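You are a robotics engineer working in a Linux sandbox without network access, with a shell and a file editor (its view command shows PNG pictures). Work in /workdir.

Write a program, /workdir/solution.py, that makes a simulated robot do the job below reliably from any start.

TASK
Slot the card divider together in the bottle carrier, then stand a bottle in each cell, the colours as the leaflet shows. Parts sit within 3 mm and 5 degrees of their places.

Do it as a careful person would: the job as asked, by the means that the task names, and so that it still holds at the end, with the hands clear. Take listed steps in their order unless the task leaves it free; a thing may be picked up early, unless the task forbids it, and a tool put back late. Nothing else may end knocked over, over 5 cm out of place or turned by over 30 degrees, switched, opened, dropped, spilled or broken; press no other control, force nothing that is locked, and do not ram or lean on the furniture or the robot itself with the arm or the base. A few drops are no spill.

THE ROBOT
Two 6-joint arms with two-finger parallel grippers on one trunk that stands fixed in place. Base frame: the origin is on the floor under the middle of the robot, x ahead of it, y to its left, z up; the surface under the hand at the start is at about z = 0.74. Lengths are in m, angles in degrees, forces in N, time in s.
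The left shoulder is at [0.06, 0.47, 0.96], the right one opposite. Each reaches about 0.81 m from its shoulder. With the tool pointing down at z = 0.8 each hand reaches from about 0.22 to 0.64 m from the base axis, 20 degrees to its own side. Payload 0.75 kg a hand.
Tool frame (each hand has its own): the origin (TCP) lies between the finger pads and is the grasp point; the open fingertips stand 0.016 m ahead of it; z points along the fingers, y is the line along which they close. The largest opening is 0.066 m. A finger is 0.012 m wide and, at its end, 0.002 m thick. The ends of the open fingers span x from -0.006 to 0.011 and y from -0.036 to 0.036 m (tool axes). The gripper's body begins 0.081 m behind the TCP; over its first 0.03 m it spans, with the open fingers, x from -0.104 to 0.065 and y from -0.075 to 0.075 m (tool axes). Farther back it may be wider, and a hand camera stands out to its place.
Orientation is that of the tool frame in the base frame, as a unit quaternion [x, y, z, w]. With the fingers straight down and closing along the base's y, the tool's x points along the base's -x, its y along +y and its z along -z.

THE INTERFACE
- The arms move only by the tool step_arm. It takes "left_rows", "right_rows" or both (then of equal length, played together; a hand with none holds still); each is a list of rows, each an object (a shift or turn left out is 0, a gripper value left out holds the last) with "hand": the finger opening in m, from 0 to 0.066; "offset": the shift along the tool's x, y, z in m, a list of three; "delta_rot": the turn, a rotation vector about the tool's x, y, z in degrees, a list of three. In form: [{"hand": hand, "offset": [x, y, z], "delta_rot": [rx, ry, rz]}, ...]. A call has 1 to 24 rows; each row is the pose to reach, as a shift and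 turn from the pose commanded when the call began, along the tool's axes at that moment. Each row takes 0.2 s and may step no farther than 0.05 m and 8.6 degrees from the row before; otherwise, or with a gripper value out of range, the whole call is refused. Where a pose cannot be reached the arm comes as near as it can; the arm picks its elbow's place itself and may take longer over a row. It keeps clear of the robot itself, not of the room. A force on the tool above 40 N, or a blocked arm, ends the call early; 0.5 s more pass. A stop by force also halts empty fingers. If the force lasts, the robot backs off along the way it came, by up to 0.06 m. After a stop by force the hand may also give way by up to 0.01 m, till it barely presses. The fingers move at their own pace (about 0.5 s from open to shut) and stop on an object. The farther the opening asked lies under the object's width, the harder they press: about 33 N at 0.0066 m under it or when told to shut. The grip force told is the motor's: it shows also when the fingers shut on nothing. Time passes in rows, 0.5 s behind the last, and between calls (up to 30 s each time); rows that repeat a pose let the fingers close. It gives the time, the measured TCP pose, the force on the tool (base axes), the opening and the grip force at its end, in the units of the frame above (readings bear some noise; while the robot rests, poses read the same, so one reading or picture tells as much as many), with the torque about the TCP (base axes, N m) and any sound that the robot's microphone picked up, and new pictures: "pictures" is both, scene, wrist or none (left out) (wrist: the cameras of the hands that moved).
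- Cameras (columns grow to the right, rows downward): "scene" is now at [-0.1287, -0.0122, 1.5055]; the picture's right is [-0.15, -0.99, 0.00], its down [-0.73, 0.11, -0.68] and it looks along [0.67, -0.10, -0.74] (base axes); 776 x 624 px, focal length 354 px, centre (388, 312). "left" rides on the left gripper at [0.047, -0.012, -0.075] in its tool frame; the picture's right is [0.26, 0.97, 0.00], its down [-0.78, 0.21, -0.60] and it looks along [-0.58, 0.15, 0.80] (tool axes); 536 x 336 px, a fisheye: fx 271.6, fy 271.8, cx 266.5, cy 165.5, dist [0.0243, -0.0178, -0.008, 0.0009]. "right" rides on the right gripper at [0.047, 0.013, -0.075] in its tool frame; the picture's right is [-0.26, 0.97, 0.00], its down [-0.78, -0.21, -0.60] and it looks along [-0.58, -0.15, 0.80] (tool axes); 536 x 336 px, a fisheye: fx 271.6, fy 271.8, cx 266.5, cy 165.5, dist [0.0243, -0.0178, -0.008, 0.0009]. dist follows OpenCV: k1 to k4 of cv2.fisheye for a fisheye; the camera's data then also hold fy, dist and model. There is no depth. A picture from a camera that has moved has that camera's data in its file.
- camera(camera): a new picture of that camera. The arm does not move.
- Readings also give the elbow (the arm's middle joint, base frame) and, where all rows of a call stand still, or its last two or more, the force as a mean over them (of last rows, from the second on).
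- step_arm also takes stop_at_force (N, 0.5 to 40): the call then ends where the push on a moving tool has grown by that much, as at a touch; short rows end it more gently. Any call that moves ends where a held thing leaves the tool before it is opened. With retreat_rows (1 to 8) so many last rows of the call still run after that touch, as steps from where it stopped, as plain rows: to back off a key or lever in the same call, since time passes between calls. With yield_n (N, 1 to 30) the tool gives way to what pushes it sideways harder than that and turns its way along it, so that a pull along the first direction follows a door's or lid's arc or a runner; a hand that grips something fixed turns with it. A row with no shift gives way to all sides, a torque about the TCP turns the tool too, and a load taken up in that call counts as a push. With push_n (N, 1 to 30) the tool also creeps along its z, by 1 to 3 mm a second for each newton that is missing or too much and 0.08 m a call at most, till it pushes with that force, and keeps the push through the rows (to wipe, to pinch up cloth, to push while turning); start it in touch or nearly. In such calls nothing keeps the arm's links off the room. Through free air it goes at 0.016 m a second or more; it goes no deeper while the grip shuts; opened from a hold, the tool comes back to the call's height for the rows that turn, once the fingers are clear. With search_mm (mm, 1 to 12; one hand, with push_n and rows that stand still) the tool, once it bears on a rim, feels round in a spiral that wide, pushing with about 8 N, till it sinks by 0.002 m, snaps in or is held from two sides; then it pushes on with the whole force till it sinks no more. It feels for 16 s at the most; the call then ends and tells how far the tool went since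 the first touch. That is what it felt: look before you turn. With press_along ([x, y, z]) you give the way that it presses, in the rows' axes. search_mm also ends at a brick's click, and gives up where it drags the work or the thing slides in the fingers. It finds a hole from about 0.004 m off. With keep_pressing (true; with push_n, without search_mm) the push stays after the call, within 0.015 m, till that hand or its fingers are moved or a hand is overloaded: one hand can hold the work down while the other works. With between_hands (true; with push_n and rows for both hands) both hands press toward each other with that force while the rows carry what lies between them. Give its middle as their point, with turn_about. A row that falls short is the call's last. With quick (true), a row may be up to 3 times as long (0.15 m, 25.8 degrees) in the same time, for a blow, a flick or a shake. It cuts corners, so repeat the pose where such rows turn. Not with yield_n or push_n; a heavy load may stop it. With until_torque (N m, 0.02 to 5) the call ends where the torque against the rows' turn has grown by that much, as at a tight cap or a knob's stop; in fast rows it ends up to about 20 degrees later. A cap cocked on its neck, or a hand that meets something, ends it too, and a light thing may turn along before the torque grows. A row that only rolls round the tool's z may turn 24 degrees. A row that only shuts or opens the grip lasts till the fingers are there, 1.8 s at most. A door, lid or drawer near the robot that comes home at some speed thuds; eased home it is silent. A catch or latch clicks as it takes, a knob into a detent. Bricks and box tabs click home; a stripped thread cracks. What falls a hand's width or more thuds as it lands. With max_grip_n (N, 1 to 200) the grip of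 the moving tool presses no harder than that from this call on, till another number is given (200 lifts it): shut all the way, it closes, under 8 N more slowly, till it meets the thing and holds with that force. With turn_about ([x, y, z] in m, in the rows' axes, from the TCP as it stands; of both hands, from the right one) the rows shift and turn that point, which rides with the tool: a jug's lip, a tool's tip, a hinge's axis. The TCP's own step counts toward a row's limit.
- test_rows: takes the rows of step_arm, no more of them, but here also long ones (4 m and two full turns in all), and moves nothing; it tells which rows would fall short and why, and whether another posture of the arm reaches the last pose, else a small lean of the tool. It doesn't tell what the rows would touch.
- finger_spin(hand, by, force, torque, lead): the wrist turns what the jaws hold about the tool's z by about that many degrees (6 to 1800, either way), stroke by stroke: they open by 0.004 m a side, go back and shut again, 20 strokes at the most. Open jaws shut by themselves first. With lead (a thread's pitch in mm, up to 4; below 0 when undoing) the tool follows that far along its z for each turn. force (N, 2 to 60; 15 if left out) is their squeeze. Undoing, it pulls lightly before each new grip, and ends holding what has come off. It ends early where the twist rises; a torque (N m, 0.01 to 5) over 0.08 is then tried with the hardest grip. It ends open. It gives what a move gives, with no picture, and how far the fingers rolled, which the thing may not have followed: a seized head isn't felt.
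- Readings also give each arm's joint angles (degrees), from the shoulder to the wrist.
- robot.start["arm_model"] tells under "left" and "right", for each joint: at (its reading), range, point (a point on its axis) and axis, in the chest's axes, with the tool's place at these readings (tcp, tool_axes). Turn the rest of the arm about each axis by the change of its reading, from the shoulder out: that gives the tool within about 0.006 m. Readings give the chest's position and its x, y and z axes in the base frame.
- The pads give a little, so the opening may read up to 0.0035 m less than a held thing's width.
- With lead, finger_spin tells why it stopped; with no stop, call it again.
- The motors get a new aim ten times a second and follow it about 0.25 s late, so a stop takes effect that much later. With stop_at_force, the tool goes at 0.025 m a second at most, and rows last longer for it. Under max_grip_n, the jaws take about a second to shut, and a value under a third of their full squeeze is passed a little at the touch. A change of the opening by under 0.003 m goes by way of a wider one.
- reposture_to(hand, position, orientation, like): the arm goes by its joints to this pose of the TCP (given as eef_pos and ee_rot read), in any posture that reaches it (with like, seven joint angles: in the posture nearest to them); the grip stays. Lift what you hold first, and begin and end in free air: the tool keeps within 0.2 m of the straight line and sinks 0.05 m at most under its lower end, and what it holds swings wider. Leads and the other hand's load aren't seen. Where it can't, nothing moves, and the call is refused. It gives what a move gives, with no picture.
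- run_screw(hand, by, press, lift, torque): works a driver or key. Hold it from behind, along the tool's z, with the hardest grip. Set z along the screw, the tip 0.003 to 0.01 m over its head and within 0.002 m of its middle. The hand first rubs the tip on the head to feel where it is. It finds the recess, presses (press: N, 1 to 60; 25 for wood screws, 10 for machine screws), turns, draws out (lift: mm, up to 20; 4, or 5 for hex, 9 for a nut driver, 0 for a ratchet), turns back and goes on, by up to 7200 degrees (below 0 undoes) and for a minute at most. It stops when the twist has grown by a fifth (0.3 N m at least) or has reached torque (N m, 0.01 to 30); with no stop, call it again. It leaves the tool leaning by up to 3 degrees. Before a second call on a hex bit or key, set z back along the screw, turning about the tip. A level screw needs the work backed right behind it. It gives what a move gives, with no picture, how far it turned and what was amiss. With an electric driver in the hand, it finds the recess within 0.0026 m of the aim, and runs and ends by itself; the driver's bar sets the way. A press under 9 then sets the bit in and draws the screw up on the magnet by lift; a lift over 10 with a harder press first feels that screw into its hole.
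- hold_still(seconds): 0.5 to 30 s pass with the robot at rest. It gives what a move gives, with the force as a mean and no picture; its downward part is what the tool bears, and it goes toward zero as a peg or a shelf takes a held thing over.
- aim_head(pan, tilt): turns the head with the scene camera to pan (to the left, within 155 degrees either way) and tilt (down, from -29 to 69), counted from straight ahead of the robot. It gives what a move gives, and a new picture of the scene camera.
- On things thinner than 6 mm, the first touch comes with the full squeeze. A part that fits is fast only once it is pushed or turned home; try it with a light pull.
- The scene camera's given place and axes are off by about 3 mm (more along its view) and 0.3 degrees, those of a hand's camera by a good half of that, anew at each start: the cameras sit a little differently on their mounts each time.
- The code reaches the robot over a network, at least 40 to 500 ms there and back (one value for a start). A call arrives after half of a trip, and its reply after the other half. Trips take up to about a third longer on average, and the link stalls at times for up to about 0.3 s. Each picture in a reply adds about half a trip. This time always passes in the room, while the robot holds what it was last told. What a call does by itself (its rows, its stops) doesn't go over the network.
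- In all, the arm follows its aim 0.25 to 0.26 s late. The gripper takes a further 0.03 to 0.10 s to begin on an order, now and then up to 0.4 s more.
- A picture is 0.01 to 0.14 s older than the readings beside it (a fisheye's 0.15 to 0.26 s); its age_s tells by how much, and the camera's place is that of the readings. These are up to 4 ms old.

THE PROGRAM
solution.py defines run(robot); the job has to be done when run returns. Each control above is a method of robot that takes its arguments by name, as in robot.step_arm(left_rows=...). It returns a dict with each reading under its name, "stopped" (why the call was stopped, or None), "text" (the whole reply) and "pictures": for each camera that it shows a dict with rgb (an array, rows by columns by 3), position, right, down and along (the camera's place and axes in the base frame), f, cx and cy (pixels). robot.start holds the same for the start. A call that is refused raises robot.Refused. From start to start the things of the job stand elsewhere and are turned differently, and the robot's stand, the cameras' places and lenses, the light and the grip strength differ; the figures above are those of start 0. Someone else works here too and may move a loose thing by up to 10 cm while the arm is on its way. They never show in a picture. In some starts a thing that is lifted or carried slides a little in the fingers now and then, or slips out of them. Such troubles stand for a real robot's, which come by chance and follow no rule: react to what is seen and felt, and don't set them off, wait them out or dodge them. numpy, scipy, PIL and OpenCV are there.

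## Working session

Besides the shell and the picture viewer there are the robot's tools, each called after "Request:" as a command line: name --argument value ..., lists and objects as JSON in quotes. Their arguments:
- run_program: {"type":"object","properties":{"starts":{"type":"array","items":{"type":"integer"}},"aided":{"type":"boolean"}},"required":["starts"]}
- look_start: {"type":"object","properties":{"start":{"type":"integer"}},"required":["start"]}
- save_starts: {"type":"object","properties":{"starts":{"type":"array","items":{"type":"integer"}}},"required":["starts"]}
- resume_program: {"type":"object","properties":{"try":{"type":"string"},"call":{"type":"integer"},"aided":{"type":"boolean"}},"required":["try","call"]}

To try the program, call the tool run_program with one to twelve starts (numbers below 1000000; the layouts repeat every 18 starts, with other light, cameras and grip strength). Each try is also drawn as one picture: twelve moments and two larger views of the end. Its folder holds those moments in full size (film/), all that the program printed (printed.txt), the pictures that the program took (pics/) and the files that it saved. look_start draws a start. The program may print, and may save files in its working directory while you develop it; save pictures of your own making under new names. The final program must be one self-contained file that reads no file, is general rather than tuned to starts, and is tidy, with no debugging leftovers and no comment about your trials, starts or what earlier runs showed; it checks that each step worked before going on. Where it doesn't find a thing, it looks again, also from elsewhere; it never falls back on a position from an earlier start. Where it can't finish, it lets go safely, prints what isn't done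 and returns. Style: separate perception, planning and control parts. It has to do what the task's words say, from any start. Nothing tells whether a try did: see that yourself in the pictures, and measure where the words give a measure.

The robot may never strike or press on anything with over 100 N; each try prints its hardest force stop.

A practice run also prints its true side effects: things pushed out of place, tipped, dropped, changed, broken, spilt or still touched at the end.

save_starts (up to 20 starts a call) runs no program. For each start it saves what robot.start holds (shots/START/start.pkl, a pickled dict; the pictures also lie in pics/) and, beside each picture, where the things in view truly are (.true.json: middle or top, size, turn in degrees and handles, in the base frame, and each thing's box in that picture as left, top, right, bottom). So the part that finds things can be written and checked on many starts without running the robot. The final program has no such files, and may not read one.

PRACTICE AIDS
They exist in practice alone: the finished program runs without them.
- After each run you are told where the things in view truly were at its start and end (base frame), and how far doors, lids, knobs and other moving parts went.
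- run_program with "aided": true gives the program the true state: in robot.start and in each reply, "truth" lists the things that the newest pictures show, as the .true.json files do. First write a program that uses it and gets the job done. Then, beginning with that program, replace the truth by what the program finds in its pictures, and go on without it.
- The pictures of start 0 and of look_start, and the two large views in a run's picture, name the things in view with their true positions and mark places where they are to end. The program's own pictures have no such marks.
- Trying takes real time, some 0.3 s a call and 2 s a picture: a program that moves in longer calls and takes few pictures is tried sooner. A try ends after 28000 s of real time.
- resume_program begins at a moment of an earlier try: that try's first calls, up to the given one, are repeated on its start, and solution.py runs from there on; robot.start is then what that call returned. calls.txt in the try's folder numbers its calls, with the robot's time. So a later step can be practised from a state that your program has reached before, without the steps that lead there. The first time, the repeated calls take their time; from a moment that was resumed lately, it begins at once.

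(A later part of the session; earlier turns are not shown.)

View /workdir/dev/a.png

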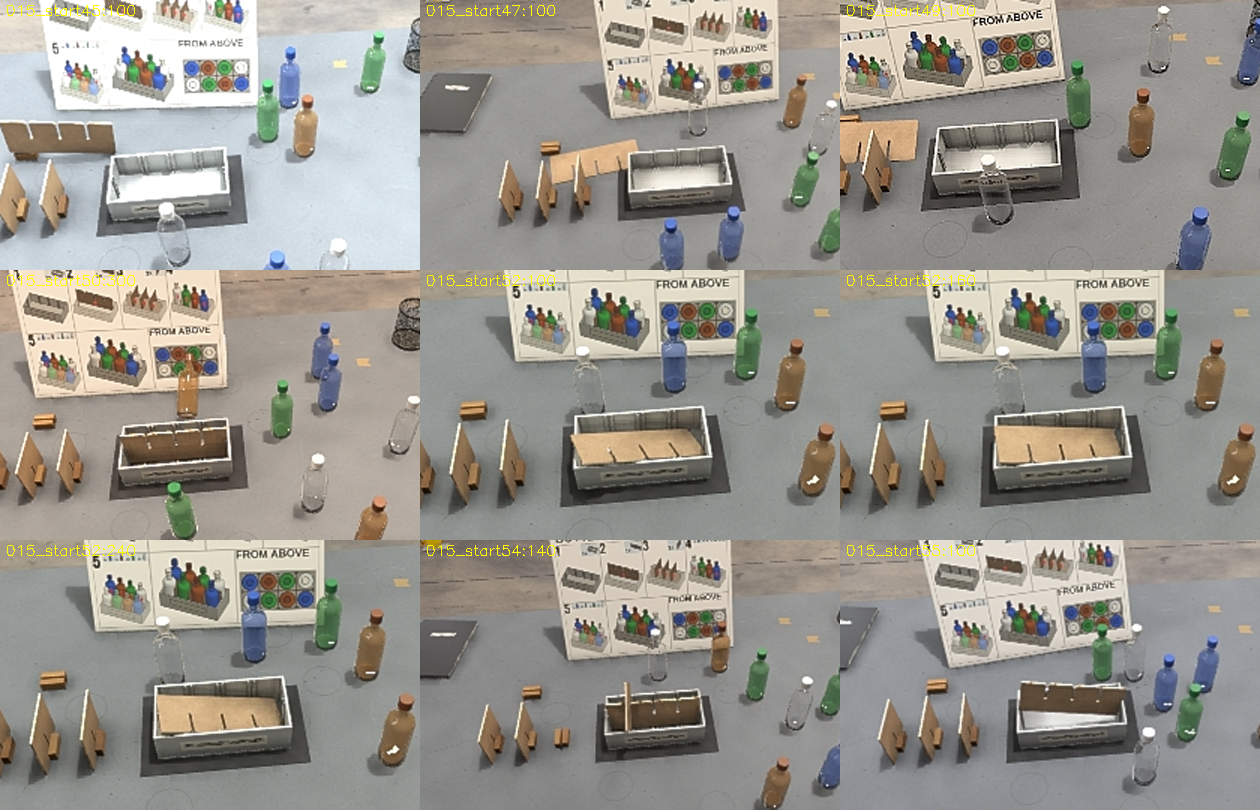

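```bash
cd /workdir && wc -l src/*.py && cat src/d_survey.py
```

```text
   241 src/a_geometry.py
    71 src/b_shapes.py
   414 src/c_fit.py
   341 src/d_survey.py
   453 src/e_plan.py
   143 src/f_arm.py
   334 src/g_skills.py
   172 src/h_job.py
  2169 total


# ======================================================================================================================
# Perception: finding the things and reading the leaflet
# ======================================================================================================================

GRID = 0.002
LEAST_LIKENESS = {"bottle": 0.5, "long": 0.62, "short": 0.62}


def colour_votes(views, points, others):
    """How many sightings of the points show each of the bottles' colours."""
    seen = np.concatenate([np.zeros((0, 3))] + [at_pixels(view.colours, view.project(points[view.sees(points, others)]))
                                                for view in views])
    tinge = seen @ np.transpose([TINTS[colour] for colour in COLOURS[1:]]) / (seen.mean(1, keepdims=True) + 0.05)
    return np.bincount(np.c_[np.full(len(seen), 0.25), tinge].argmax(1), minlength=len(COLOURS))


def cap_colour(views, bottle, others):
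    """The colour of the cap's top and side. Since glare whitens a cap, white counts for less."""
    points = np.r_[ring(CAP_RADIUS / 2, BOTTLE_HEIGHT), ring(CAP_RADIUS / 2, BOTTLE_HEIGHT - 0.012)]
    votes = colour_votes(views, carry(bottle.pose, points), [other for other in others if other is not bottle])
    return COLOURS[(votes * [0.3, 1, 1, 1]).argmax()] if votes.any() else None


class Level:
    """The edges of several views laid on one level plane, in which the tops of standing things are matched."""

    def __init__(self, views, height, others):
        axes = [np.arange(low, high, GRID) for low, high in WORK_AREA.T]
        self.spots = np.stack(np.broadcast_arrays(axes[0][:, None], axes[1], height), -1)
        self.layers = []
        for view in views:
            sparse = self.spots[1::3, 1::3]
            seen = view.sees(sparse.reshape(-1, 3), others).reshape(sparse.shape[:2])
            seen = cv2.resize(np.float32(seen), self.spots.shape[1::-1])
            self.layers.append((view, np.float32(view.project(self.spots)), seen))

    def matches(self, model, turns, count):
        """Copies of the model where its top fits best, tried at so many turns within a half turn."""
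        corners, tint, _ = patches(model)[0]
        corners, slopes, cover = corners @ model.pose[:3, :3].T, 0, 0
        for view, pixels, seen in self.layers:
            slope = np.array(np.gradient(cv2.remap(view.channels[CHANNELS.index(tint)], pixels, None, cv2.INTER_LINEAR)))
            slopes, cover = slopes + seen * slope / (np.hypot(*slope) + CONTRAST), cover + seen
        points, tangents = contour(corners, 10 * Z, 0.05 * GRID)
        if model.kind == "carrier":
            inner = contour(patches(model)[1][0], 10 * Z, 0.05 * GRID)
            points, tangents = np.r_[points, inner[0]], np.r_[tangents, -inner[1]]
        yaws, scores = np.arange(turns) * np.pi / turns, []
        for turn in rot(Z, yaws):
            cells, inward = np.rint(points @ turn.T / GRID).astype(int)[:, :2], np.cross(tangents, Z) @ turn.T
            half = np.abs(cells).max(0)
            kernels = np.zeros((*(2 * half + 1), 3), np.float32)
            np.add.at(kernels, tuple((cells + half).T), (inward + Z) / len(points))
            along_x, along_y, seen = (cv2.filter2D(image, -1, kernels[..., k], borderType=cv2.BORDER_CONSTANT)
                                      for k, image in enumerate((*slopes, cover)))
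            scores.append((along_x + along_y) / (seen + 0.5))
        best = np.max(scores, axis=0)
        peaks = np.argwhere(best == maximum_filter(best, 15))
        peaks = tuple(peaks[np.argsort(-best[tuple(peaks.T)])[:count]].T)
        moves = pose(self.spots[peaks] * [1, 1, 0], rot(Z, yaws[np.argmax([score[peaks] for score in scores], 0)]))
        return [replace(model, pose=move @ model.pose) for move in moves]


def nearest_views(views, spots, others, count=4):
    """The views that show one of the spots, as far as they are among the nearest."""
    spots = np.atleast_2d(spots)
    showing = [view for view in views if view.sees(spots, others).any()]
    return sorted(showing, key=lambda view: np.linalg.norm(view.eye - spots.mean(0)))[:count]


def likeness(views, thing, others):
    """How well the views agree that the thing is where its pose says, from 0 to 1."""
    if thing.kind == "bottle" and cap_colour(views, thing, others) != thing.colour:
        return 0.0
    if thing.colour == "clear":
        return support(views, thing, others)
    return (support(views, thing, others, 0) + support(views, thing, others, 1)) / 2


def refined(views, thing, others):
    """A copy of the thing, fitted to the views where it stands."""
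    twin = replace(thing)
    fit(views, [twin], [sliding(twin, 3 * MM, 2 * DEG * (twin.kind != "bottle"))], others)
    return twin


def confirm(views, scene, candidates, others):
    """The candidates that both the hands' views and the scene view bear out, fitted, the best founded first."""
    rated = []
    for thing in candidates:
        ridge = thing.top + np.outer([-0.4, 0, 0.4], thing.pose[:3, 0]) * SIZE[thing.kind][0] * (thing.kind in STRIPS)
        near = nearest_views(views, ridge, others)
        if not near:
            continue
        thing = refined(near, thing, others)
        rating = likeness(near, thing, others)
        if scene.sees(ridge, others).any():
            rating = (rating + likeness([scene], refined([scene], thing, others), others)) / 2
        else:
            rating *= 0.8 * (len(near) > 1)
        rated.append(((rating - LEAST_LIKENESS[thing.kind]) * SIZE[thing.kind][0], thing))
    return [thing for merit, thing in sorted(rated, key=lambda pair: -pair[0]) if merit > 0]


def apart(candidates, distance):
    """The candidates without those that stand within the distance of an earlier one."""
    kept = []
    for thing in candidates:
        if all(flat_distance(thing.pose, other.pose) > distance for other in kept):
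            kept.append(thing)
    return kept


def find_carrier(views):
    """The carrier, its x axis toward the robot's right, or None."""
    model = Thing("carrier", on_table(0, 0, height=SIZE["mat"][2]))
    carrier = max((refined(views, guess, []) for guess in Level(views, model.top[2], []).matches(model, 60, 4)),
                  key=lambda guess: likeness(views, guess, []))
    if carrier.pose[1, 0] > 0:
        carrier.pose = carrier.pose @ HALF_TURN
    return carrier if likeness(views, carrier, []) > LEAST_SUPPORT else None


def find_mat(views, carrier):
    mat = Thing("mat", shifted(carrier.pose, -Z * SIZE["mat"][2]))
    fit(views, [mat], [sliding(mat, 0.015, 4 * DEG)], [carrier])
    return mat if support(views, mat, [carrier]) > 0.5 else None


def has_room(thing, others, doubt=8 * MM):
    """Whether the thing could be where its pose says without reaching into one of the others."""
    balls = load_balls(thing.kind, thing.pose)
    solid = [other for other in others if other.kind not in ("mat", "stand")]
    return Room(solid, level=0).clearance(np.r_[balls[:, :3], [thing.top]], np.r_[balls[:, 3], 0.01] - doubt) > 0


def find_standing(views, scene, wanted, others):
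    """The parts that stand on the table; of strips no more than `wanted` counts of each kind."""
    level = Level(views, TABLE + STRIP_HEIGHT, others)
    strips = [strip for kind, turns in (("long", 60), ("short", 36)) if wanted[kind]
              for strip in level.matches(Thing(kind, on_table(0, 0)), turns, 7 + 3 * wanted[kind])]
    found = []
    for strip in confirm(views, scene, [strip for strip in strips if has_room(strip, others)], others):
        if has_room(strip, found) and [other.kind for other in found].count(strip.kind) < wanted[strip.kind]:
            found.append(strip)
    level = Level(views, TABLE + BOTTLE_HEIGHT, others + found)
    for colour in reversed(COLOURS):
        bottles = level.matches(Thing("bottle", on_table(0, 0), colour), 1, 10)
        bottles = [bottle for bottle in bottles if has_room(bottle, others + found) and not overlaps(bottle, others)]
        found += apart(confirm(views, scene, bottles, others + found), 0.04)
    return found


def loose_play(part, shift, turn):
    """Play of a loose part; a fallen strip may rest on something at any slant."""
    if not part.fallen:
        return sliding(part, shift, turn * (part.kind in STRIPS))
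    rise, slant = (MM, 0) if part.kind == "bottle" else (shift, 2 * turn)
    return play_in(pose(part.middle), [part], [shift, shift, rise], [slant, slant, turn])


def lying_guesses(views, kind, colour, others):
    """Bottles that lie in all directions from what may be a cap, or strips both ways round on what may be card."""
    if kind == "bottle":
        sunk = Thing(kind, on_table(0, 0, height=BOTTLE_RADIUS - BOTTLE_HEIGHT), colour)
        about_cap = pose(rotation=rot(Z, np.arange(12) * np.pi / 6) @ rot(X, np.pi / 2))
        return [Thing(kind, T @ pose((CAP_HEIGHT / 2 - BOTTLE_HEIGHT) * Z), colour, fallen=True)
                for cap in Level(views, sunk.top[2], others).matches(sunk, 1, 12)
                for T in shifted(about_cap, cap.top)]
    from_middle = pose(-STRIP_HEIGHT / 2 * Z)
    return [Thing(kind, match.pose @ inverse(from_middle) @ pose(rotation=rot(Y, turn)) @ from_middle, fallen=True)
            for height in (0.003, 0.018, 0.038, 0.058) for match in Level(views, TABLE + height, others).matches(
                Thing(kind, on_table(0, 0, height=height) @ pose(rotation=rot(X, np.pi / 2))), 24, 3)
            for turn in (0, np.pi)]


def find_fallen(views, scene, kind, colour, others):
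    """The part of this kind and colour that most plainly lies about, or None."""
    guesses, rating = lying_guesses([*views, scene], kind, colour, others), Counter()
    for shift, turn, kept in ((8 * MM, 6 * DEG, 6), (4 * MM, 3 * DEG, 1)):
        rating.clear()
        for thing in guesses:
            near = [*nearest_views(views, thing.middle, others), scene]
            if len(near) > 1 and has_room(thing, others, 2 * shift):
                fit(near, [thing], [loose_play(thing, shift, turn)], others)
                rating[thing] = np.sqrt(support(near, thing, others, 0) * support(near, thing, others, 1))
        guesses = [thing for thing, _ in rating.most_common(kept)]
    return next((thing for thing in guesses if rating[thing] > 0.9 * LEAST_LIKENESS[kind]), None)


def overlaps(thing, others):
    """Whether the middle of the thing lies in or right beside the ground plan of another."""
    return any((np.abs(carry(inverse(other.pose), thing.middle)[:2]) < SIZE[other.kind][:2] / 2 + 0.01).all()
               for other in others if other.kind not in ("mat", "stand"))


def find_leaflet(views):
    guesses = [Thing("leaflet", on_table(x, y, -np.pi / 2, 0.008) @ pose(rotation=rot(X, -LEAFLET_LEAN)))
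               for x in (0.62, 0.72, 0.82) for y in (-0.24, -0.08, 0.08, 0.24)]
    for shift, turn, kept in ((0.045, 8 * DEG, 3), (0.01, 3 * DEG, 1)):
        for leaflet in guesses:
            fit(views, [leaflet], [sliding(leaflet, shift, turn)])
        guesses = sorted(guesses, key=lambda leaflet: -likeness(views, leaflet, []))[:kept]
    return guesses[0] if likeness(views, guesses[0], []) > 0.5 else None


def read_leaflet(views, leaflet, others):
    """The colours of the cells, the front row first and each from the left; None unless all are plain to see."""
    views, colours = nearest_views(views, carry(leaflet.pose, PLAN_MIDDLE), others), []
    if not views or not locate(views, [leaflet], [sliding(leaflet, 5 * MM, DEG)], others, [leaflet]):
        return None
    for row, column in itertools.product((-0.5, 0.5), (-1.5, -0.5, 0.5, 1.5)):
        disc = PLAN_MIDDLE + (X * column + Z * row) * PLAN_PITCH + ring(0.27 * PLAN_PITCH, 0)[:, [0, 2, 1]]
        votes = colour_votes(views, carry(leaflet.pose, disc), others)
        if votes.max() < max(40, 0.7 * votes.sum()):
            return None
        colours.append(COLOURS[votes.argmax()])
    return colours


def looks_bare(view, spot, others):
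    """Whether the view shows nothing but the table round the spot."""
    points = carry(spot, np.r_[ring(0.015, 0)[::3], ring(0.03, 0)[::2], ring(0.045, 0)])
    seen = at_pixels(view.colours, view.project(points[view.sees(points, others)]))
    return len(seen) > 0.6 * len(points) and np.abs(seen - 1).max() < 0.3


@dataclass(eq=False)
class Place:
    """Where a part belongs, in the carrier's frame, and the part that sits there."""
    name: str
    kind: str
    offset: np.ndarray
    colour: str = ""
    part: Thing = None

    def takes(self, thing):
        return (thing.kind, thing.colour) == (self.kind, self.colour)


class Table:
    """What is known of the things on the table. The places are listed in the order of work."""

    def __init__(self):
        self.carrier = self.mat = self.leaflet = None
        self.stands, self.loose = [], []
        self.cells = [Place(f"{row} cell {column + 1}", "bottle", pose([(column - 1.5) * PITCH, y * PITCH, FLOOR]))
                      for row, y in (("front", -0.5), ("back", 0.5)) for column in range(4)]
        self.places = [Place("long grooves", "long", pose(FLOOR * Z))]
        self.places += [Place(f"{name} slot", "short", pose([x * PITCH, 0, FLOOR], rot(Z, np.pi / 2)))
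                        for name, x in (("middle", 0), ("right", 1), ("left", -1))]
        self.places += [self.cells[k] for k in (5, 6, 4, 7, 1, 2, 0, 3)]

    @property
    def seated(self):
        return [place.part for place in self.places if place.part]

    @property
    def open_places(self):
        return [place for place in self.places if not place.part]

    @property
    def standing_bottles(self):
        return [part for part in self.loose if part.kind == "bottle" and not part.fallen]

    def things(self, *without):
        known = [self.carrier, self.mat, self.leaflet, *self.stands, *self.seated, *self.loose]
        return [thing for thing in known if thing and thing not in without]

    def in_carrier(self, offset):
        return self.carrier.pose @ offset

    def carrier_play(self, shift=2 * MM, turn=0.7 * DEG):
        return sliding(self.carrier, shift, turn, self.seated)

    @property
    def landmarks(self):
        return [thing for thing in (self.carrier, self.mat) if thing]

    def misfit(self, part, place):
        """How far the part's middle is from where it belongs."""
        return np.linalg.norm(part.middle - replace(part, pose=self.in_carrier(place.offset)).middle)

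    def sits_right(self, part, place, tolerance=PLACE_TOLERANCE):
        return self.misfit(part, place) <= tolerance and lean(part.pose) <= LEAN_TOLERANCE

    def find_fixtures(self, views):
        """Find the carrier, or follow it with what is in it, and the leaflet. Whether both were seen."""
        self.leaflet = self.leaflet or find_leaflet(views)
        if self.carrier:
            seen = locate(views, [self.carrier, *self.seated], [self.carrier_play(0.015, 4 * DEG)], self.things(),
                          [self.carrier])
        else:
            seen = self.carrier = find_carrier(views)
            self.mat = self.carrier and find_mat(views, self.carrier)
        return bool(seen and self.leaflet)

    def take_stock(self, views, scene):
        """Replace what is known of the loose parts by what the views show, and read the leaflet if that is due."""
        self.loose = []
        parts = self.parts_in_open_places(views, scene)
        wanted = Counter(place.kind for place in self.open_places) - Counter(part.kind for part in parts)
        parts += find_standing(views, scene, wanted, self.things() + parts)
        if not self.cells[0].colour:
            colours = read_leaflet(views, self.leaflet, self.things(self.leaflet) + parts)
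            for cell, colour in zip(self.cells, colours or []):
                cell.colour = colour
        for part in parts:
            places = [place for place in self.open_places if place.takes(part) and self.sits_right(part, place)]
            if places:
                places[0].part = part
            elif any(place.takes(part) for place in self.lacking()):
                self.loose.append(part)
        self.stands = apart(self.stands + [Thing("stand", part.pose) for part in self.loose
                                           if part.kind in STRIPS and not overlaps(part, [self.carrier])], 0.02)

    def add_fallen(self, views, scene):
        """Look for the lacking parts among what lies about."""
        for place in self.lacking():
            if place.colour or place.kind in STRIPS:
                part = find_fallen(views, scene, place.kind, place.colour, self.things())
                self.loose += [part] if part else []

    def parts_in_open_places(self, views, scene):
        """The parts that stand in the carrier without being known to."""
        first, candidates = self.open_places[0], []
        for place in self.open_places if first.kind == "bottle" else [first]:
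            part = Thing(place.kind, self.in_carrier(place.offset))
            if part.kind == "bottle":
                part.colour = cap_colour(nearest_views(views, part.top, self.things()), part, self.things()) or "clear"
            candidates.append(part)
        return confirm(views, scene, candidates, self.things())

    def lacking(self):
        """The open places for which no loose part is known."""
        places = self.open_places
        for part in self.loose:
            places = [place for place in places if place is not next((p for p in places if p.takes(part)), None)]
        return places
```

```bash
cd /workdir && cat src/h_job.py
```

```text
# ======================================================================================================================
# Control: the job
# ======================================================================================================================

HEAD_AIMS = [(-6, 50), (12, 46), (-22, 54)]
OVERVIEWS = {"left": [(0.42, 0.28), (0.62, 0.28), (0.62, 0.05)],
             "right": [(0.33, -0.1), (0.62, -0.14), (0.62, -0.42), (0.36, -0.42)]}
CALIBRATION_VIEWS = 5
MOST_STEPS, MOST_TROUBLES = 150, 6


class Job:
    def __init__(self, robot):
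        self.robot, self.table = robot, Table()
        self.rig = Rig(robot, self.table)
        self.scene = None
        self.surveys = 0

    def find_carrier(self):
        """With the arms out of the way, find the carrier in the scene camera, turning the head if need be."""
        table = self.table
        for arm in self.rig.arms:
            self.rig.park(arm, right_of_way=True)
        for pan, tilt in HEAD_AIMS:
            self.robot.aim_head(pan=pan, tilt=tilt)
            self.scene = self.rig.scene_view()
            if table.find_fixtures([self.scene]):
                return
        raise NotSeen("the carrier or the leaflet is not to be seen")

    def calibrate(self, arm):
        """Look at the carrier from several postures to learn how the arm truly stands."""
        views = []
        for _ in range(2 * CALIBRATION_VIEWS):
            if len(arm.calibration.sightings) >= CALIBRATION_VIEWS:
                return views
            goal = plan_calibration_view(arm.calibration, arm.q, self.table.carrier, self.rig.room(arm))
            if goal is not None:
                self.rig.travel(arm, goal)
                views += self.rig.look([arm], self.table.landmarks, [], [self.table.carrier])
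        raise Trouble(f"the {arm.side} hand's camera does not show the carrier well enough")

    def overview(self, arm):
        """Pictures of the arm's half of the table, from somewhat other places at each survey."""
        views, table = [], self.table
        aside = rot(Z, 2.4 * self.surveys) @ X * min(self.surveys, 1) * 0.05
        for x, y in OVERVIEWS[arm.side]:
            goal = plan_overview(arm.calibration, arm.q, aside + [x, y, TABLE + 0.06], table.carrier, self.rig.room(arm))
            if goal is not None:
                self.rig.travel(arm, goal)
                views += self.rig.look([arm], table.landmarks, [table.carrier_play()])
        return views

    def survey(self):
        """Find all parts with the hands' cameras, looking again from elsewhere while one is missing."""
        table, views = self.table, []
        self.find_carrier()
        for _ in range(3):
            for arm in reversed(self.rig.arms):
                self.rig.park(self.rig.other(arm), right_of_way=True)
                views += self.calibrate(arm) + self.overview(arm)
            self.surveys += 1
            table.take_stock(views, self.scene)
            if self.surveys > 1:
                table.add_fallen(views, self.scene)
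            if not table.lacking():
                self.rig.surveyed = True
                return
        raise Trouble("no part found for the " + ", ".join(place.name for place in table.lacking()))

    def holding(self):
        """The load of the hand that has one, and how that hand stands."""
        arm = next((arm for arm in self.rig.arms if arm.load), None)
        return (arm.load, Station(arm.chain, arm.load.pose, inverse(arm.in_hand), arm.q[None])) if arm else (None, None)

    def spots(self):
        things = self.table.things(self.holding()[0])
        return [spot for spot in free_spots(things) if looks_bare(self.scene, spot, things)]

    def step(self):
        """Do the one thing that brings the next open place nearer to being filled."""
        rig, table = self.rig, self.table
        for arm in rig.arms:
            arm.chain.slack = np.eye(4)
        load, held = self.holding()
        plan = plan_step([arm.chain for arm in rig.arms], table, self.spots(), load, held)
        if plan is None:
            raise Trouble(f"no way to fill the {table.open_places[0].name}")
        thing, place, legs = plan
        if not load:
            take(rig, thing, legs[0].start)
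        elif len(legs) == 1 and place:
            Insertion(rig, legs[0].end, place).carry_out()
        elif thing.kind == "bottle" and not thing.fallen:
            set_down(rig, legs[0].end)
        else:
            hand_over(rig, legs[0].end, legs[1].start)

    def lift_hands(self):
        for arm in self.rig.arms:
            if arm.load and not arm.feels(arm.load):
                self.table.loose.remove(arm.load)
                arm.let_go(OPENING_INSIDE[arm.load.kind])
            lowest = arm.load.pose[2, 3] if arm.load else arm.pose[2, 3] - 0.03
            if lowest < TABLE + RISES[-1] - 0.01:
                arm.rise(TABLE + RISES[-1] - lowest)
            arm.anchor()

    def put_down(self):
        """Stand the load of a hand on a free spot, if there is a way to."""
        load, held = self.holding()
        legs = plan_aside([held.chain], self.table, load, self.spots(), held)
        if legs:
            set_down(self.rig, legs[0].end)

    def recover(self, trouble):
        """Lift the hands clear. A bottle in hand is put down for a new grip; with empty hands all is surveyed anew."""
        self.lift_hands()
        load = self.holding()[0]
        if not load:
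            self.rig.surveyed = False
            return
        if load.kind == "bottle":
            self.put_down()
        if isinstance(trouble, NotSeen):
            self.find_carrier()

    def work(self):
        """Fill the places one by one; give up where one and the same place has seen too many troubles."""
        troubles, trouble = Counter(), Trouble()
        for _ in range(MOST_STEPS):
            places = self.table.open_places
            if not places or troubles[places[0]] > MOST_TROUBLES:
                break
            try:
                if trouble:
                    self.recover(trouble)
                trouble = None
                if self.rig.surveyed:
                    self.step()
                else:
                    self.survey()
            except (Trouble, self.robot.Refused) as error:
                print(f"Trouble: {error}.")
                trouble = error
                troubles[places[0]] += 1

    def withdraw(self):
        """Put down what a hand still holds, and take the hands away."""
        self.lift_hands()
        if self.holding()[0]:
            self.put_down()
        for arm in self.rig.arms:
            self.rig.park(arm, right_of_way=True)

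    def finish(self):
        try:
            self.withdraw()
        except (Trouble, self.robot.Refused) as error:
            print(f"Trouble: {error}.")
        if self.table.open_places:
            print("Not done: nothing sits in the " + ", ".join(place.name for place in self.table.open_places) + ".")
        else:
            print("Done: the divider and all bottles are in place.")


def run(robot):
    job = Job(robot)
    job.work()
    job.finish()
```

```bash
cd /workdir && cat src/e_plan.py
```

```text
# ======================================================================================================================
# Planning: clearance, routes and viewpoints
# ======================================================================================================================

WIDE_OPEN = 0.066
LONGEST_SPAN = 0.601
# The robot's own platform and the feet of its arms.
FURNITURE = [(pose([-0.13, 0, 0.785]), np.array([0.3, 0.7, 0.045]), 0),
             *((pose([0.06, y, 0.83]), np.full(3, 0.06), 0.06) for y in (-0.47, 0.47))]


def joined(balls):
    """One set of balls out of several, each for one posture or many."""
    return (np.concatenate([centres.reshape(-1, 3) for centres, _ in balls]),
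            np.concatenate([np.broadcast_to(radii, centres.shape[:-1]).ravel() for centres, radii in balls]))


class Room:
    """What an arm has to keep clear of: the table (or a higher level), things and the other arm's balls."""

    def __init__(self, things, balls=None, level=TABLE):
        self.solids = FURNITURE + [solid for thing in things for solid in thing.solids()]
        self.balls, self.level = balls, level

    def clearance(self, centres, radii):
        """The least gap of each set of balls, counted up to 5 cm."""
        points = centres.reshape(-1, 3)
        gaps = points[:, 2] - self.level
        for T, half, rounding in self.solids:
            near = (np.abs(points - T[:3, 3]) < np.abs(T[:3, :3]) @ half + 0.095).all(1)
            beyond = np.maximum(np.abs((points[near] - T[:3, 3]) @ T[:3, :3]) - half + [rounding, rounding, 0], 0)
            beside = np.maximum(np.hypot(beyond[:, 0], beyond[:, 1]) - rounding, 0)
            gaps[near] = np.minimum(gaps[near], np.hypot(beside, beyond[:, 2]))
        if self.balls is not None:
            distances, nearest = KDTree(self.balls[0]).query(points, 4)
            gaps = np.minimum(gaps, (distances - self.balls[1][nearest]).min(1))
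        return np.minimum((gaps.reshape(centres.shape[:-1]) - radii).min(-1), 0.05)


def workable(chain, q):
    """Whether postures lie inside the joints' ranges, with neither elbow nor wrist straight or folded up."""
    margin = np.array([4, 1, 4, 4, 8, 4]) * DEG
    inside = ((q > chain.low + margin) & (q < chain.high - margin)).all(-1)
    wrist_bend = q[..., 4] + min(chain.errors[4], 0)
    return inside & (q[..., 2] > 20 * DEG) & (q[..., 2] < 155 * DEG) & (wrist_bend > 9 * DEG)


def level_path(chain, stops):
    """A path through four stops on which the tool only turns as it must between the first and the last."""
    q = np.concatenate([np.linspace(a, b, 10) for a, b in zip(stops, stops[1:])])
    T, swing = chain.true_pose(q), rot(Z, q[:, 0])
    ends = Rotation.from_matrix((np.swapaxes(swing, 1, 2) @ T[:, :3, :3])[[0, -1]])
    R = swing @ Slerp([0, 1], ends)(np.clip((np.arange(30) - 10) / 9, 0, 1)).as_matrix()
    return chain.solve(pose(T[:, :3, 3] + (R - T[:, :3, :3])[:, :, 2] * chain.HAND, R))


def paced(chain, stops):
    """The path through the stops in rows of even length, shorter ones at both ends."""
    q = np.r_[[stops[0]], chain.divide(stops, 0.02, 5 * DEG)]
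    T = chain.read_pose(q)
    D = inverse(T[:-1]) @ T[1:]
    length = np.r_[0, np.cumsum(np.max([np.linalg.norm(D[:, :3, 3], axis=1) / 0.028,
                                        Rotation.from_matrix(D[:, :3, :3]).magnitude() / (7 * DEG),
                                        np.abs(np.diff(q, axis=0)).max(1) / (10 * DEG)], axis=0) + 1e-9)]
    marks = np.cumsum(np.r_[0.35, 0.7, np.ones(max(int(length[-1]) - 1, 0)), 0.7, 0.35])
    marks *= length[-1] / marks[-1]
    return np.transpose([np.interp(marks, length, column) for column in q.T])


def plan_route(chain, start, goal, tool_balls, room, upright=False, margin=0.015):
    """Rows from one posture to another, drawing the hand up and in on the way as far as needed; or None."""
    ends = room.clearance(*arm_balls(chain, np.array([start, goal]), tool_balls))
    for share, high in itertools.product((0, 0.15, 0.3, 0.5, 0.75, 1), ([5, 70], [-25, 110])):
        lifted = [q + share * np.r_[0, np.array(high) * DEG - q[1:3], 0, 0, 0] for q in (start, goal)]
        stops = np.array([start, *lifted, goal])
        if upright:
            stops = level_path(chain, stops)
            if not (np.abs(np.diff(stops, axis=0)) < 1).all() or (np.abs(stops[:, 3:]) > chain.high[3:] - DEG).any():
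                continue
        path = paced(chain, stops)
        rows = np.arange(len(path))
        needed = np.minimum(np.minimum(ends[0] + 0.004 * rows, ends[1] + 0.004 * rows[::-1]) - 2 * MM, margin)
        if (room.clearance(*arm_balls(chain, path, tool_balls)) >= needed).all():
            return path
    return None


def parked(chain, q):
    """A posture beside the work, out of the scene camera's way."""
    return np.r_[np.array([20 * np.sign(chain.shoulder[1]), -20, 108, 0, 88]) * DEG, np.clip(q[5], -2.7, 2.7)]


FROM_ABOVE = [(tilt, np.pi) for tilt in (25 * DEG, 37 * DEG, 50 * DEG, 62 * DEG)]
FROM_ASIDE = [(tilt, 0.0) for tilt in (-10 * DEG, 3 * DEG, 15 * DEG, 27 * DEG)]
ASKEW = [(tilt, roll) for tilt in (15 * DEG, 35 * DEG) for roll in (-np.pi / 2, np.pi / 2)]


def viewpoints(calibration, aim, distances, attitudes, room, margin):
    """Free postures in which the hand's camera looks at the aim, and the camera's poses in them."""
    chain, mount = calibration.chain, calibration.lens.mount
    azimuth, tilt, roll, distance = np.transpose(
        [(a, *b, c) for a in np.arange(24) * 15 * DEG for b in attitudes for c in distances])
    R = tool_rotation(azimuth, tilt, roll) @ mount[:3, :3]
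    cameras = pose(aim - distance[:, None] * R[:, :, 2], R)
    q = chain.solve(cameras @ inverse(mount))
    free = workable(chain, q) & (q[:, 2] > 35 * DEG)
    free[free] = room.clearance(*arm_balls(chain, q[free], hand_balls(WIDE_OPEN))) >= margin
    return q[free], cameras[free]


def share_in_sight(lens, cameras, points, things=(), balls=None):
    """For each pose of a hand's camera the share of the points that it would show."""
    shown = [lens.shows(lens.project(carry(inverse(T), points)), WIDE_OPEN) & ~hidden(T[:3, 3], points, things, balls)
             for T in cameras]
    return np.mean(shown, axis=1) if shown else np.zeros(0)


def travel(start, goals):
    return np.abs(goals - start).max(-1)


def rim_points(carrier):
    corners = carry(carrier.pose, patches(carrier)[0][0])
    return np.linspace(corners, np.roll(corners, 1, 0), 6, endpoint=False).reshape(-1, 3) + Z * MM


def plan_calibration_view(calibration, start, carrier, room):
    """The posture whose picture of the carrier tells most about the arm's errors; or None."""
    first = not calibration.sightings
    q, cameras = viewpoints(calibration, carrier.top, (0.3, 0.35) if first else (0.24, 0.3, 0.36),
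                            FROM_ABOVE + FROM_ASIDE + ASKEW, room, 0.05 if first else 0.025)
    merit = 8 * share_in_sight(calibration.lens, cameras, rim_points(carrier)) - 0.7 * travel(start, q)
    if not first:
        merit += [np.linalg.slogdet(calibration.play(joints, []).spread)[1] for joints in q]
    merit -= 8 * (travel(start, q) < 10 * DEG)
    return q[merit.argmax()] if len(q) else None


def plan_overview(calibration, start, aim, carrier, room):
    """A posture for a picture of the table round the aim, if possible with the carrier in it; or None."""
    q, cameras = viewpoints(calibration, aim, (0.3, 0.35), FROM_ABOVE + FROM_ASIDE[:1], room, 0.025)
    around = aim + np.r_[ring(0.08, 0)[::4], ring(0.17, 0)[::2]]
    merit = (2 * share_in_sight(calibration.lens, cameras, around) - 0.12 * travel(start, q)
             + share_in_sight(calibration.lens, cameras, rim_points(carrier)))
    return q[merit.argmax()] if len(q) else None


def plan_watch(calibration, start, thing, carrier, others, worker):
    """A posture from which the free hand sees a held thing over the carrier along the thing's y; or None."""
    x, y, z = SIZE[thing.kind] * [0.5, 0.5, 0.7]
    outline = carry(thing.pose, [[a * x, 0, b * z] for a in (-1, 1) for b in (0, 0.15, 0.3, 0.6, 1)] +
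                    [[a * x, 0, 0] for a in (-0.5, 0, 0.5)])
    q, cameras = viewpoints(calibration, (2 * thing.pose[:3, 3] + carrier.top) / 3, (0.23, 0.28, 0.34), FROM_ASIDE,
                            Room(others, joined([worker])), 0.03)
    merit = np.abs(cameras[:, :3, 2] @ thing.pose[:3, 1]) - 0.15 * travel(start, q)
    merit -= 3 * np.linalg.norm(cameras[:, :3, 3] - thing.pose[:3, 3], axis=1)
    if thing.kind == "bottle":
        # Glass shows best against the plain table, that is, from higher up.
        merit += 4 * np.minimum(unit(cameras[:, :3, 3] - thing.top)[:, 2], 0.3)
    best = np.argsort(-merit)[:70]
    in_the_way = (worker[0][len(worker[0]) // 2], worker[1])
    merit = merit[best] + sum(
        weight * share_in_sight(calibration.lens, cameras[best], points, things, in_the_way)
        for weight, points, things in ((2.5, outline, others), (1.5, rim_points(carrier), [*others, thing])))
    return q[best[merit.argmax()]] if len(q) else None


# ======================================================================================================================
# Planning: which hand takes a thing how, and by way of where
# ======================================================================================================================

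RISES = np.array([0, 0.03, 0.06, 0.095, 0.125, 0.162])
TILTS = np.array([12, 20, 28, 35, 42, 48, 54, 59, 63, 67, 72]) * DEG
FINGERTIP = 0.016 * Z
# How far the fingers open round a thing, outside the carrier and in it.
OPENING_OUTSIDE = {"long": 0.022, "short": 0.022, "bottle": 0.036}
OPENING_INSIDE = {"long": 0.016, "short": 0.016, "bottle": 0.029}
OPENING_FALLEN = 0.054
OVER_CARD = 7 * MM


@dataclass(eq=False)
class Station:
    """How an arm stands at a thing: the thing's pose, the tool's in the thing's frame, the joints at each rise."""
    chain: Chain
    pose: np.ndarray
    grasp: np.ndarray
    joints: np.ndarray
    opening: float = 0.0
    cost: float = 0.0

    def swept(self, opening):
        return arm_balls(self.chain, self.joints, hand_balls(opening))


@dataclass
class Leg:
    """One hand's share in moving a thing."""
    start: Station
    end: Station
    cost: float


def raised(chain, T, rise):
    """Tool poses moved up, and toward the shoulder as far as reach demands; and that distance."""
    T = shifted(T, np.multiply.outer(rise, Z))
    wrist = chain.wrist_offset(T)
    allowed = np.sqrt(np.maximum(LONGEST_SPAN ** 2 - wrist[..., 2] ** 2, 0))
    pull = np.maximum(np.linalg.norm(wrist[..., :2], axis=-1) - allowed, 0)
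    return shifted(T, -pull[..., None] * unit(wrist * [1, 1, 0])), pull


def grasps_for(kind):
    """Tool poses in the thing's frame, and their costs. For the sake of reach, a cap may be held nearer to the
    fingertips, and the long strip near its end or just pinched there."""
    def fan(point, tilts, cost, setback=0.0):
        return pose(point, tool_rotation(0.0, tilts)) @ pose(-setback * Z), cost + ((tilts / DEG - 35) / 20) ** 2

    if kind == "bottle":
        fans = [fan([0, 0, 0.128], TILTS, 0), fan([0, 0, 0.128], TILTS[3:], 1.5, 0.008)]
    elif kind == "short":
        fans = [fan([-0.029, 0, 0.072], TILTS, 0)]
    else:
        fans = [fan([-0.025, 0, 0.072], TILTS, 0), fan([-0.075, 0, 0.072], TILTS[3:], 4),
                fan([-0.07, 0, 0.075], TILTS[:5], 4, FINGERTIP[2])]
    return tuple(map(np.concatenate, zip(*fans)))


def grasps_for_fallen(kind):
    """As grasps_for: round a bottle's body; or over the edge of a strip's end tab, one fingertip before the slot."""
    leans, rolls = np.mgrid[-48:49:12, 0:181:180].reshape(2, -1) * DEG
    if kind == "bottle":
        holds = [([0, 0, height], 0.0, setback, 150 * setback + 30 * abs(height - 0.055))
                 for height in (0.025, 0.055, 0.075) for setback in (3 * MM, 10 * MM)]
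    else:
        x, _, z = SLOTS[kind][-1]
        edge = z + np.sign(z - STRIP_HEIGHT / 2) * (STRIP_HEIGHT / 4 + 3 * MM)
        holds = [([side * (x + MM + OPENING_FALLEN / 2), -OVER_CARD, edge], np.pi / 2, FINGERTIP[2], 0) for side in (-1, 1)]
        leans = leans * 0.8
    return (np.concatenate([pose(point, tool_rotation(azimuth, np.pi / 2 + leans, rolls)) @ pose(-setback * Z)
                            for point, azimuth, setback, _ in holds]),
            np.concatenate([cost + (leans / DEG / 20) ** 2 for *_, cost in holds]))


def bite(kind, grasps):
    """How far the fingertips reach below the thing's top."""
    return SIZE[kind][2] - grasps[..., 2, 3] - grasps[..., 2, :3] @ FINGERTIP


def ways_round(kind, T):
    """The poses in which the thing looks the same."""
    turns = 36 if kind == "bottle" else 2
    return T @ pose(rotation=rot(Z, np.arange(turns) * 2 * np.pi / turns))


def ways_to_take(thing):
    """As ways_round; a strip may also be taken by fingers that lean across it. These aim a little beyond the strip,
    since it pushes them back and would bind in its stand if it leaned with them."""
    poses = ways_round(thing.kind, thing.pose)
    if thing.kind == "bottle":
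        return poses
    leans = np.r_[0, mirrored(np.arange(3, 19, 1.5)[:, None], 0).ravel()] * DEG
    hinge = Z * (STRIP_HEIGHT + 5 * MM)
    return (poses[:, None] @ pose(hinge, rot(X, leans)) @ pose(-hinge)).reshape(-1, 4, 4)


def find_stations(chain, kind, poses, choices, room, opening, straight, rises=RISES):
    """The best station for each grasp and each way that the wrist is rolled. The hand must be able to go straight
    up by `straight`, and the thing has to be clear of the room above that."""
    grasps, grasp_costs = choices
    T, pull = raised(chain, (poses[:, None] @ grasps)[:, :, None], rises)
    q = chain.solve(T)
    across = np.linalg.norm(poses[:, :3, 2] - poses[0, :3, 2], axis=1)
    wrench = np.outer(across, bite(kind, grasps))
    able = workable(chain, q).all(-1) & ~pull[..., rises <= straight].any(-1) & (wrench < 2.3 * MM)
    way, grasp = np.nonzero(able & (np.abs(np.diff(q, axis=-2)) < 1).all((-1, -2)))
    q, pull = q[way, grasp], pull[way, grasp]
    gap = room.clearance(*arm_balls(chain, q, hand_balls(opening))).min(-1)
    for index in np.unique(grasp):
        load = arm_balls(chain, q[grasp == index][:, rises > straight], load_balls(kind, inverse(grasps[index])))
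        drawn_in = pull[grasp == index][:, rises > straight] > 0
        gap[grasp == index] = np.minimum(gap[grasp == index],
                                         np.where(drawn_in, room.clearance(*load), 1).min(-1, initial=1))
    cost = (grasp_costs[grasp] + across[way] / DEG + 8 * wrench[way, grasp] / MM + np.exp((0.008 - gap) / 0.004)
            + np.exp((36 * DEG - q[:, rises <= straight, 2].min(-1)) / (8 * DEG)) + 10 * pull[:, -1]
            + np.exp((20 * DEG - q[..., 4].min(-1)) / (8 * DEG)) + np.exp((q[:, 0, 1] - 66 * DEG) / (2 * DEG))
            + np.exp((np.abs(q[..., 5]).max(-1) - 168 * DEG) / (5 * DEG)) + 0.2 * np.abs(np.pi - np.abs(q[:, 0, 5])))
    return {(grasp[k], q[k, 0, 5] > 0): Station(chain, poses[way[k]], grasps[grasp[k]], q[k], opening, cost[k])
            for k in np.argsort(-cost) if gap[k] > 3 * MM}


def all_legs(starts, ends):
    """The pairs of stations with one grasp, the cheapest first."""
    return sorted((Leg(a, b, a.cost + b.cost + 0.2 * travel(a.joints[-1], b.joints[-1]))
                   for (grasp, _), a in starts.items() for (other_grasp, _), b in ends.items() if grasp == other_grasp),
                  key=lambda leg: leg.cost)


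def best_leg(kind, starts, ends):
    """The cheapest leg or None; a bottle is not swung round to the wrist's other roll."""
    return next((leg for leg in all_legs(starts, ends)
                 if kind != "bottle" or leg.start.joints[0, 5] * leg.end.joints[0, 5] > 0), None)


def total(legs):
    return sum(leg.cost + 2.5 for leg in legs) if legs and all(legs) else np.inf


def plan_move(chains, thing, goal, others, spots=(), held=None):
    """One or two legs that bring the thing to the goal, or None. Between two legs a strip goes from hand to hand and
    a bottle stands on one of the spots. `held` is the station of a hand that has the thing already."""
    if thing.fallen:
        return plan_rescue(chains, thing, others, held)
    kind, room, choices = thing.kind, Room(others), grasps_for(thing.kind)
    if held:
        choices = np.r_[choices[0], [held.grasp]], np.r_[choices[1], 0]

    def stations(poses):
        inside = overlaps(Thing(kind, poses[0]), [other for other in others if other.kind == "carrier"])
        opening, straight = (OPENING_INSIDE[kind], RISES[3]) if inside else (OPENING_OUTSIDE[kind], RISES[1])
        return {chain: {key: station for key, station
                        in find_stations(chain, kind, poses, choices, room, opening, straight).items()
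                        if not inside or kind == "bottle" or bite(kind, station.grasp) > 0.012} for chain in chains}

    def legs(starts, ends):
        return [best_leg(kind, starts[chain], ends[chain]) for chain in starts]

    starts = ({held.chain: {(len(choices[0]) - 1, held.joints[0, 5] > 0): held}} if held
              else stations(ways_to_take(thing)))
    if not any(starts.values()):
        return None
    ends = stations(ways_round(kind, goal))
    plans = [[leg] for leg in legs(starts, ends)]
    if min(map(total, plans)) > 6 and any(ends.values()):
        if kind == "bottle":
            vias = [stations(ways_round(kind, spot)) for spot in spots]
        else:
            vias = [{chain: meeting(chain, kind, choices, room, x, y) for chain in chains}
                    for x in (0.34, 0.42) for y in (-0.05, 0.05)]
        plans += [[first, second] for via in vias for first in legs(starts, via) for second in legs(via, ends)
                  if first and second and (kind == "bottle" or first.end.chain is not second.start.chain)]
    best = min(plans, key=total)
    return best if total(best) < np.inf else None


def meeting(chain, kind, choices, room, x, y):
    """Stations at a strip that is held up across the table, each hand keeping to its own end."""
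    T = on_table(x, y, -np.sign(chain.shoulder[1]) * np.pi / 2, RISES[-1] + 0.01)
    stations = find_stations(chain, kind, T[None], choices, room, OPENING_OUTSIDE[kind], 1.0, RISES[:3])
    return {key: station for key, station in stations.items() if carry(station.grasp, -0.1 * Z)[0] < -0.078}


def plan_rescue(chains, thing, others, held=None):
    """The legs by which one hand picks up a fallen part and holds it upright for the other to take; or None."""
    kind, room, plans = thing.kind, Room(others), []
    choices = (held.grasp[None], np.zeros(1)) if held else grasps_for_fallen(kind)
    for giver, taker in itertools.permutations(chains, 2):
        if held:
            starts = {(0, True): held} if held.chain is giver else {}
        else:
            starts = find_stations(giver, kind, ways_round(kind, thing.pose), choices, room, OPENING_FALLEN, RISES[1])
        for x, height in itertools.product((0.36, 0.46), (0.2, 0.3)) if starts else ():
            upright = ways_round("bottle", on_table(x, 0, height=height))
            ends = find_stations(giver, kind, upright, choices, room, OPENING_FALLEN, 1.0, RISES[:3])
            for leg in all_legs(starts, ends)[:4]:
                beside = Room(others, arm_balls(giver, leg.end.joints[0], hand_balls(OPENING_FALLEN)))
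                takings = find_stations(taker, kind, ways_round(kind, leg.end.pose), grasps_for(kind), beside,
                                        OPENING_OUTSIDE[kind], 1.0, RISES[:3])
                plans += [[leg, Leg(taking, taking, taking.cost)] for taking in takings.values()]
    return min(plans, key=total, default=None)


def free_spots(things):
    """Places on the table with room round a bottle, those that both arms reach best first."""
    spots = np.mgrid[0.27:0.66:0.03, -0.54:0.4:0.03, TABLE:TABLE + 1].reshape(3, -1).T
    column = spots[:, None] + np.outer([0, 0.06, 0.12], Z)
    spots = spots[Room(things, level=0).clearance(column, np.array([0.01, 0.035, 0.035])) > 0.03]
    return [pose(spot) for spot in spots[np.argsort(np.hypot(spots[:, 0] - 0.06, np.abs(spots[:, 1]) + 0.47))]]


def spread_out(spots, count):
    return [thing.pose for thing in apart([Thing("bottle", spot) for spot in spots], 0.07)[:count]]


def plan_filling(chains, table, place, relays, without=()):
    """The loose part for a place, and its legs. Of like parts, one farther left goes to a place farther left."""
    parts = sorted((part for part in table.loose if place.takes(part)), key=lambda part: part.pose[1, 3])
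    if place.kind == "bottle" and any(other.colour == place.colour and other.offset[0, 3] > place.offset[0, 3]
                                      for other in table.open_places):
        parts.reverse()
    options = []
    for rank, part in enumerate(parts):
        legs = plan_move(chains, part, table.in_carrier(place.offset), table.things(part, *without), relays)
        options.append((total(legs) + 4 * rank, part, legs))
        if options[-1][0] < 4 * rank + 8:
            break
    return min(options, key=lambda option: option[0], default=(0, None, None))[1:]


def plan_aside(chains, table, thing, spots, held=None):
    """The legs that put a thing down well away from the carrier and the strips, or None."""
    busy = [table.carrier, *table.stands]
    spots = [spot for spot in spots if min(flat_distance(spot, other.pose) for other in busy) > 0.26
             and flat_distance(spot, thing.pose) > 0.05 and has_room(replace(thing, pose=spot), table.things(thing), 0)]
    plans = [plan_move(chains, thing, spot, table.things(thing), held=held) for spot in spread_out(spots, 5)]
    return min(plans, key=total, default=None)


def walled_in_later(chains, table):
    """The loose bottles that will be much harder to get at once the carrier is full."""
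    def cost(bottle, others):
        return min((station.cost for chain in chains
                    for station in find_stations(chain, "bottle", ways_to_take(bottle), grasps_for("bottle"), Room(others),
                                                 OPENING_OUTSIDE["bottle"], RISES[1]).values()), default=np.inf)

    bottles = table.standing_bottles
    full = table.things(*bottles) + [Thing("bottle", table.in_carrier(cell.offset)) for cell in table.cells]
    return [bottle for bottle in bottles if cost(bottle, full) > cost(bottle, table.things(bottle)) + 5]


def plan_step(chains, table, spots, load=None, held=None):
    """The thing to move next, its place (None for a bottle that is only put aside) and its legs; or None.
    What a hand holds comes first, then a fallen bottle, what stands amiss in the carrier or would get walled in."""
    place, relays = table.open_places[0], spread_out(spots, 6)
    for part in [load] if load else table.loose:
        legs = part.fallen and part.kind == "bottle" and plan_rescue(chains, part, table.things(part), held)
        if legs:
            return part, None, legs
    urgent = [load] if load else [part for part in table.loose if overlaps(part, [table.carrier])]
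    for first in urgent or (walled_in_later(chains, table) if place.kind == "bottle" else []):
        legs = place.takes(first) and plan_move(chains, first, table.in_carrier(place.offset), table.things(first),
                                                relays, held)
        if legs:
            return first, place, legs
        legs = first.kind == "bottle" and plan_aside(chains, table, first, spots, held)
        if legs:
            return first, None, legs
    if urgent:
        return None
    part, legs = plan_filling(chains, table, place, relays)
    if total(legs) > 8:
        bottles = table.standing_bottles
        free_part, free_legs = plan_filling(chains, table, place, relays, bottles)
        if total(free_legs) < total(legs) - 5:
            swept = joined([station.swept(station.opening) for leg in free_legs for station in (leg.start, leg.end)])
            gaps = {bottle: Room([bottle], level=0).clearance(*swept) for bottle in bottles if bottle is not free_part}
            for bottle in sorted((bottle for bottle in gaps if gaps[bottle] < 0.01), key=gaps.get):
                aside = plan_aside(chains, table, bottle, spots)
                if aside:
                    return bottle, None, aside
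    return (part, place, legs) if legs else None
```

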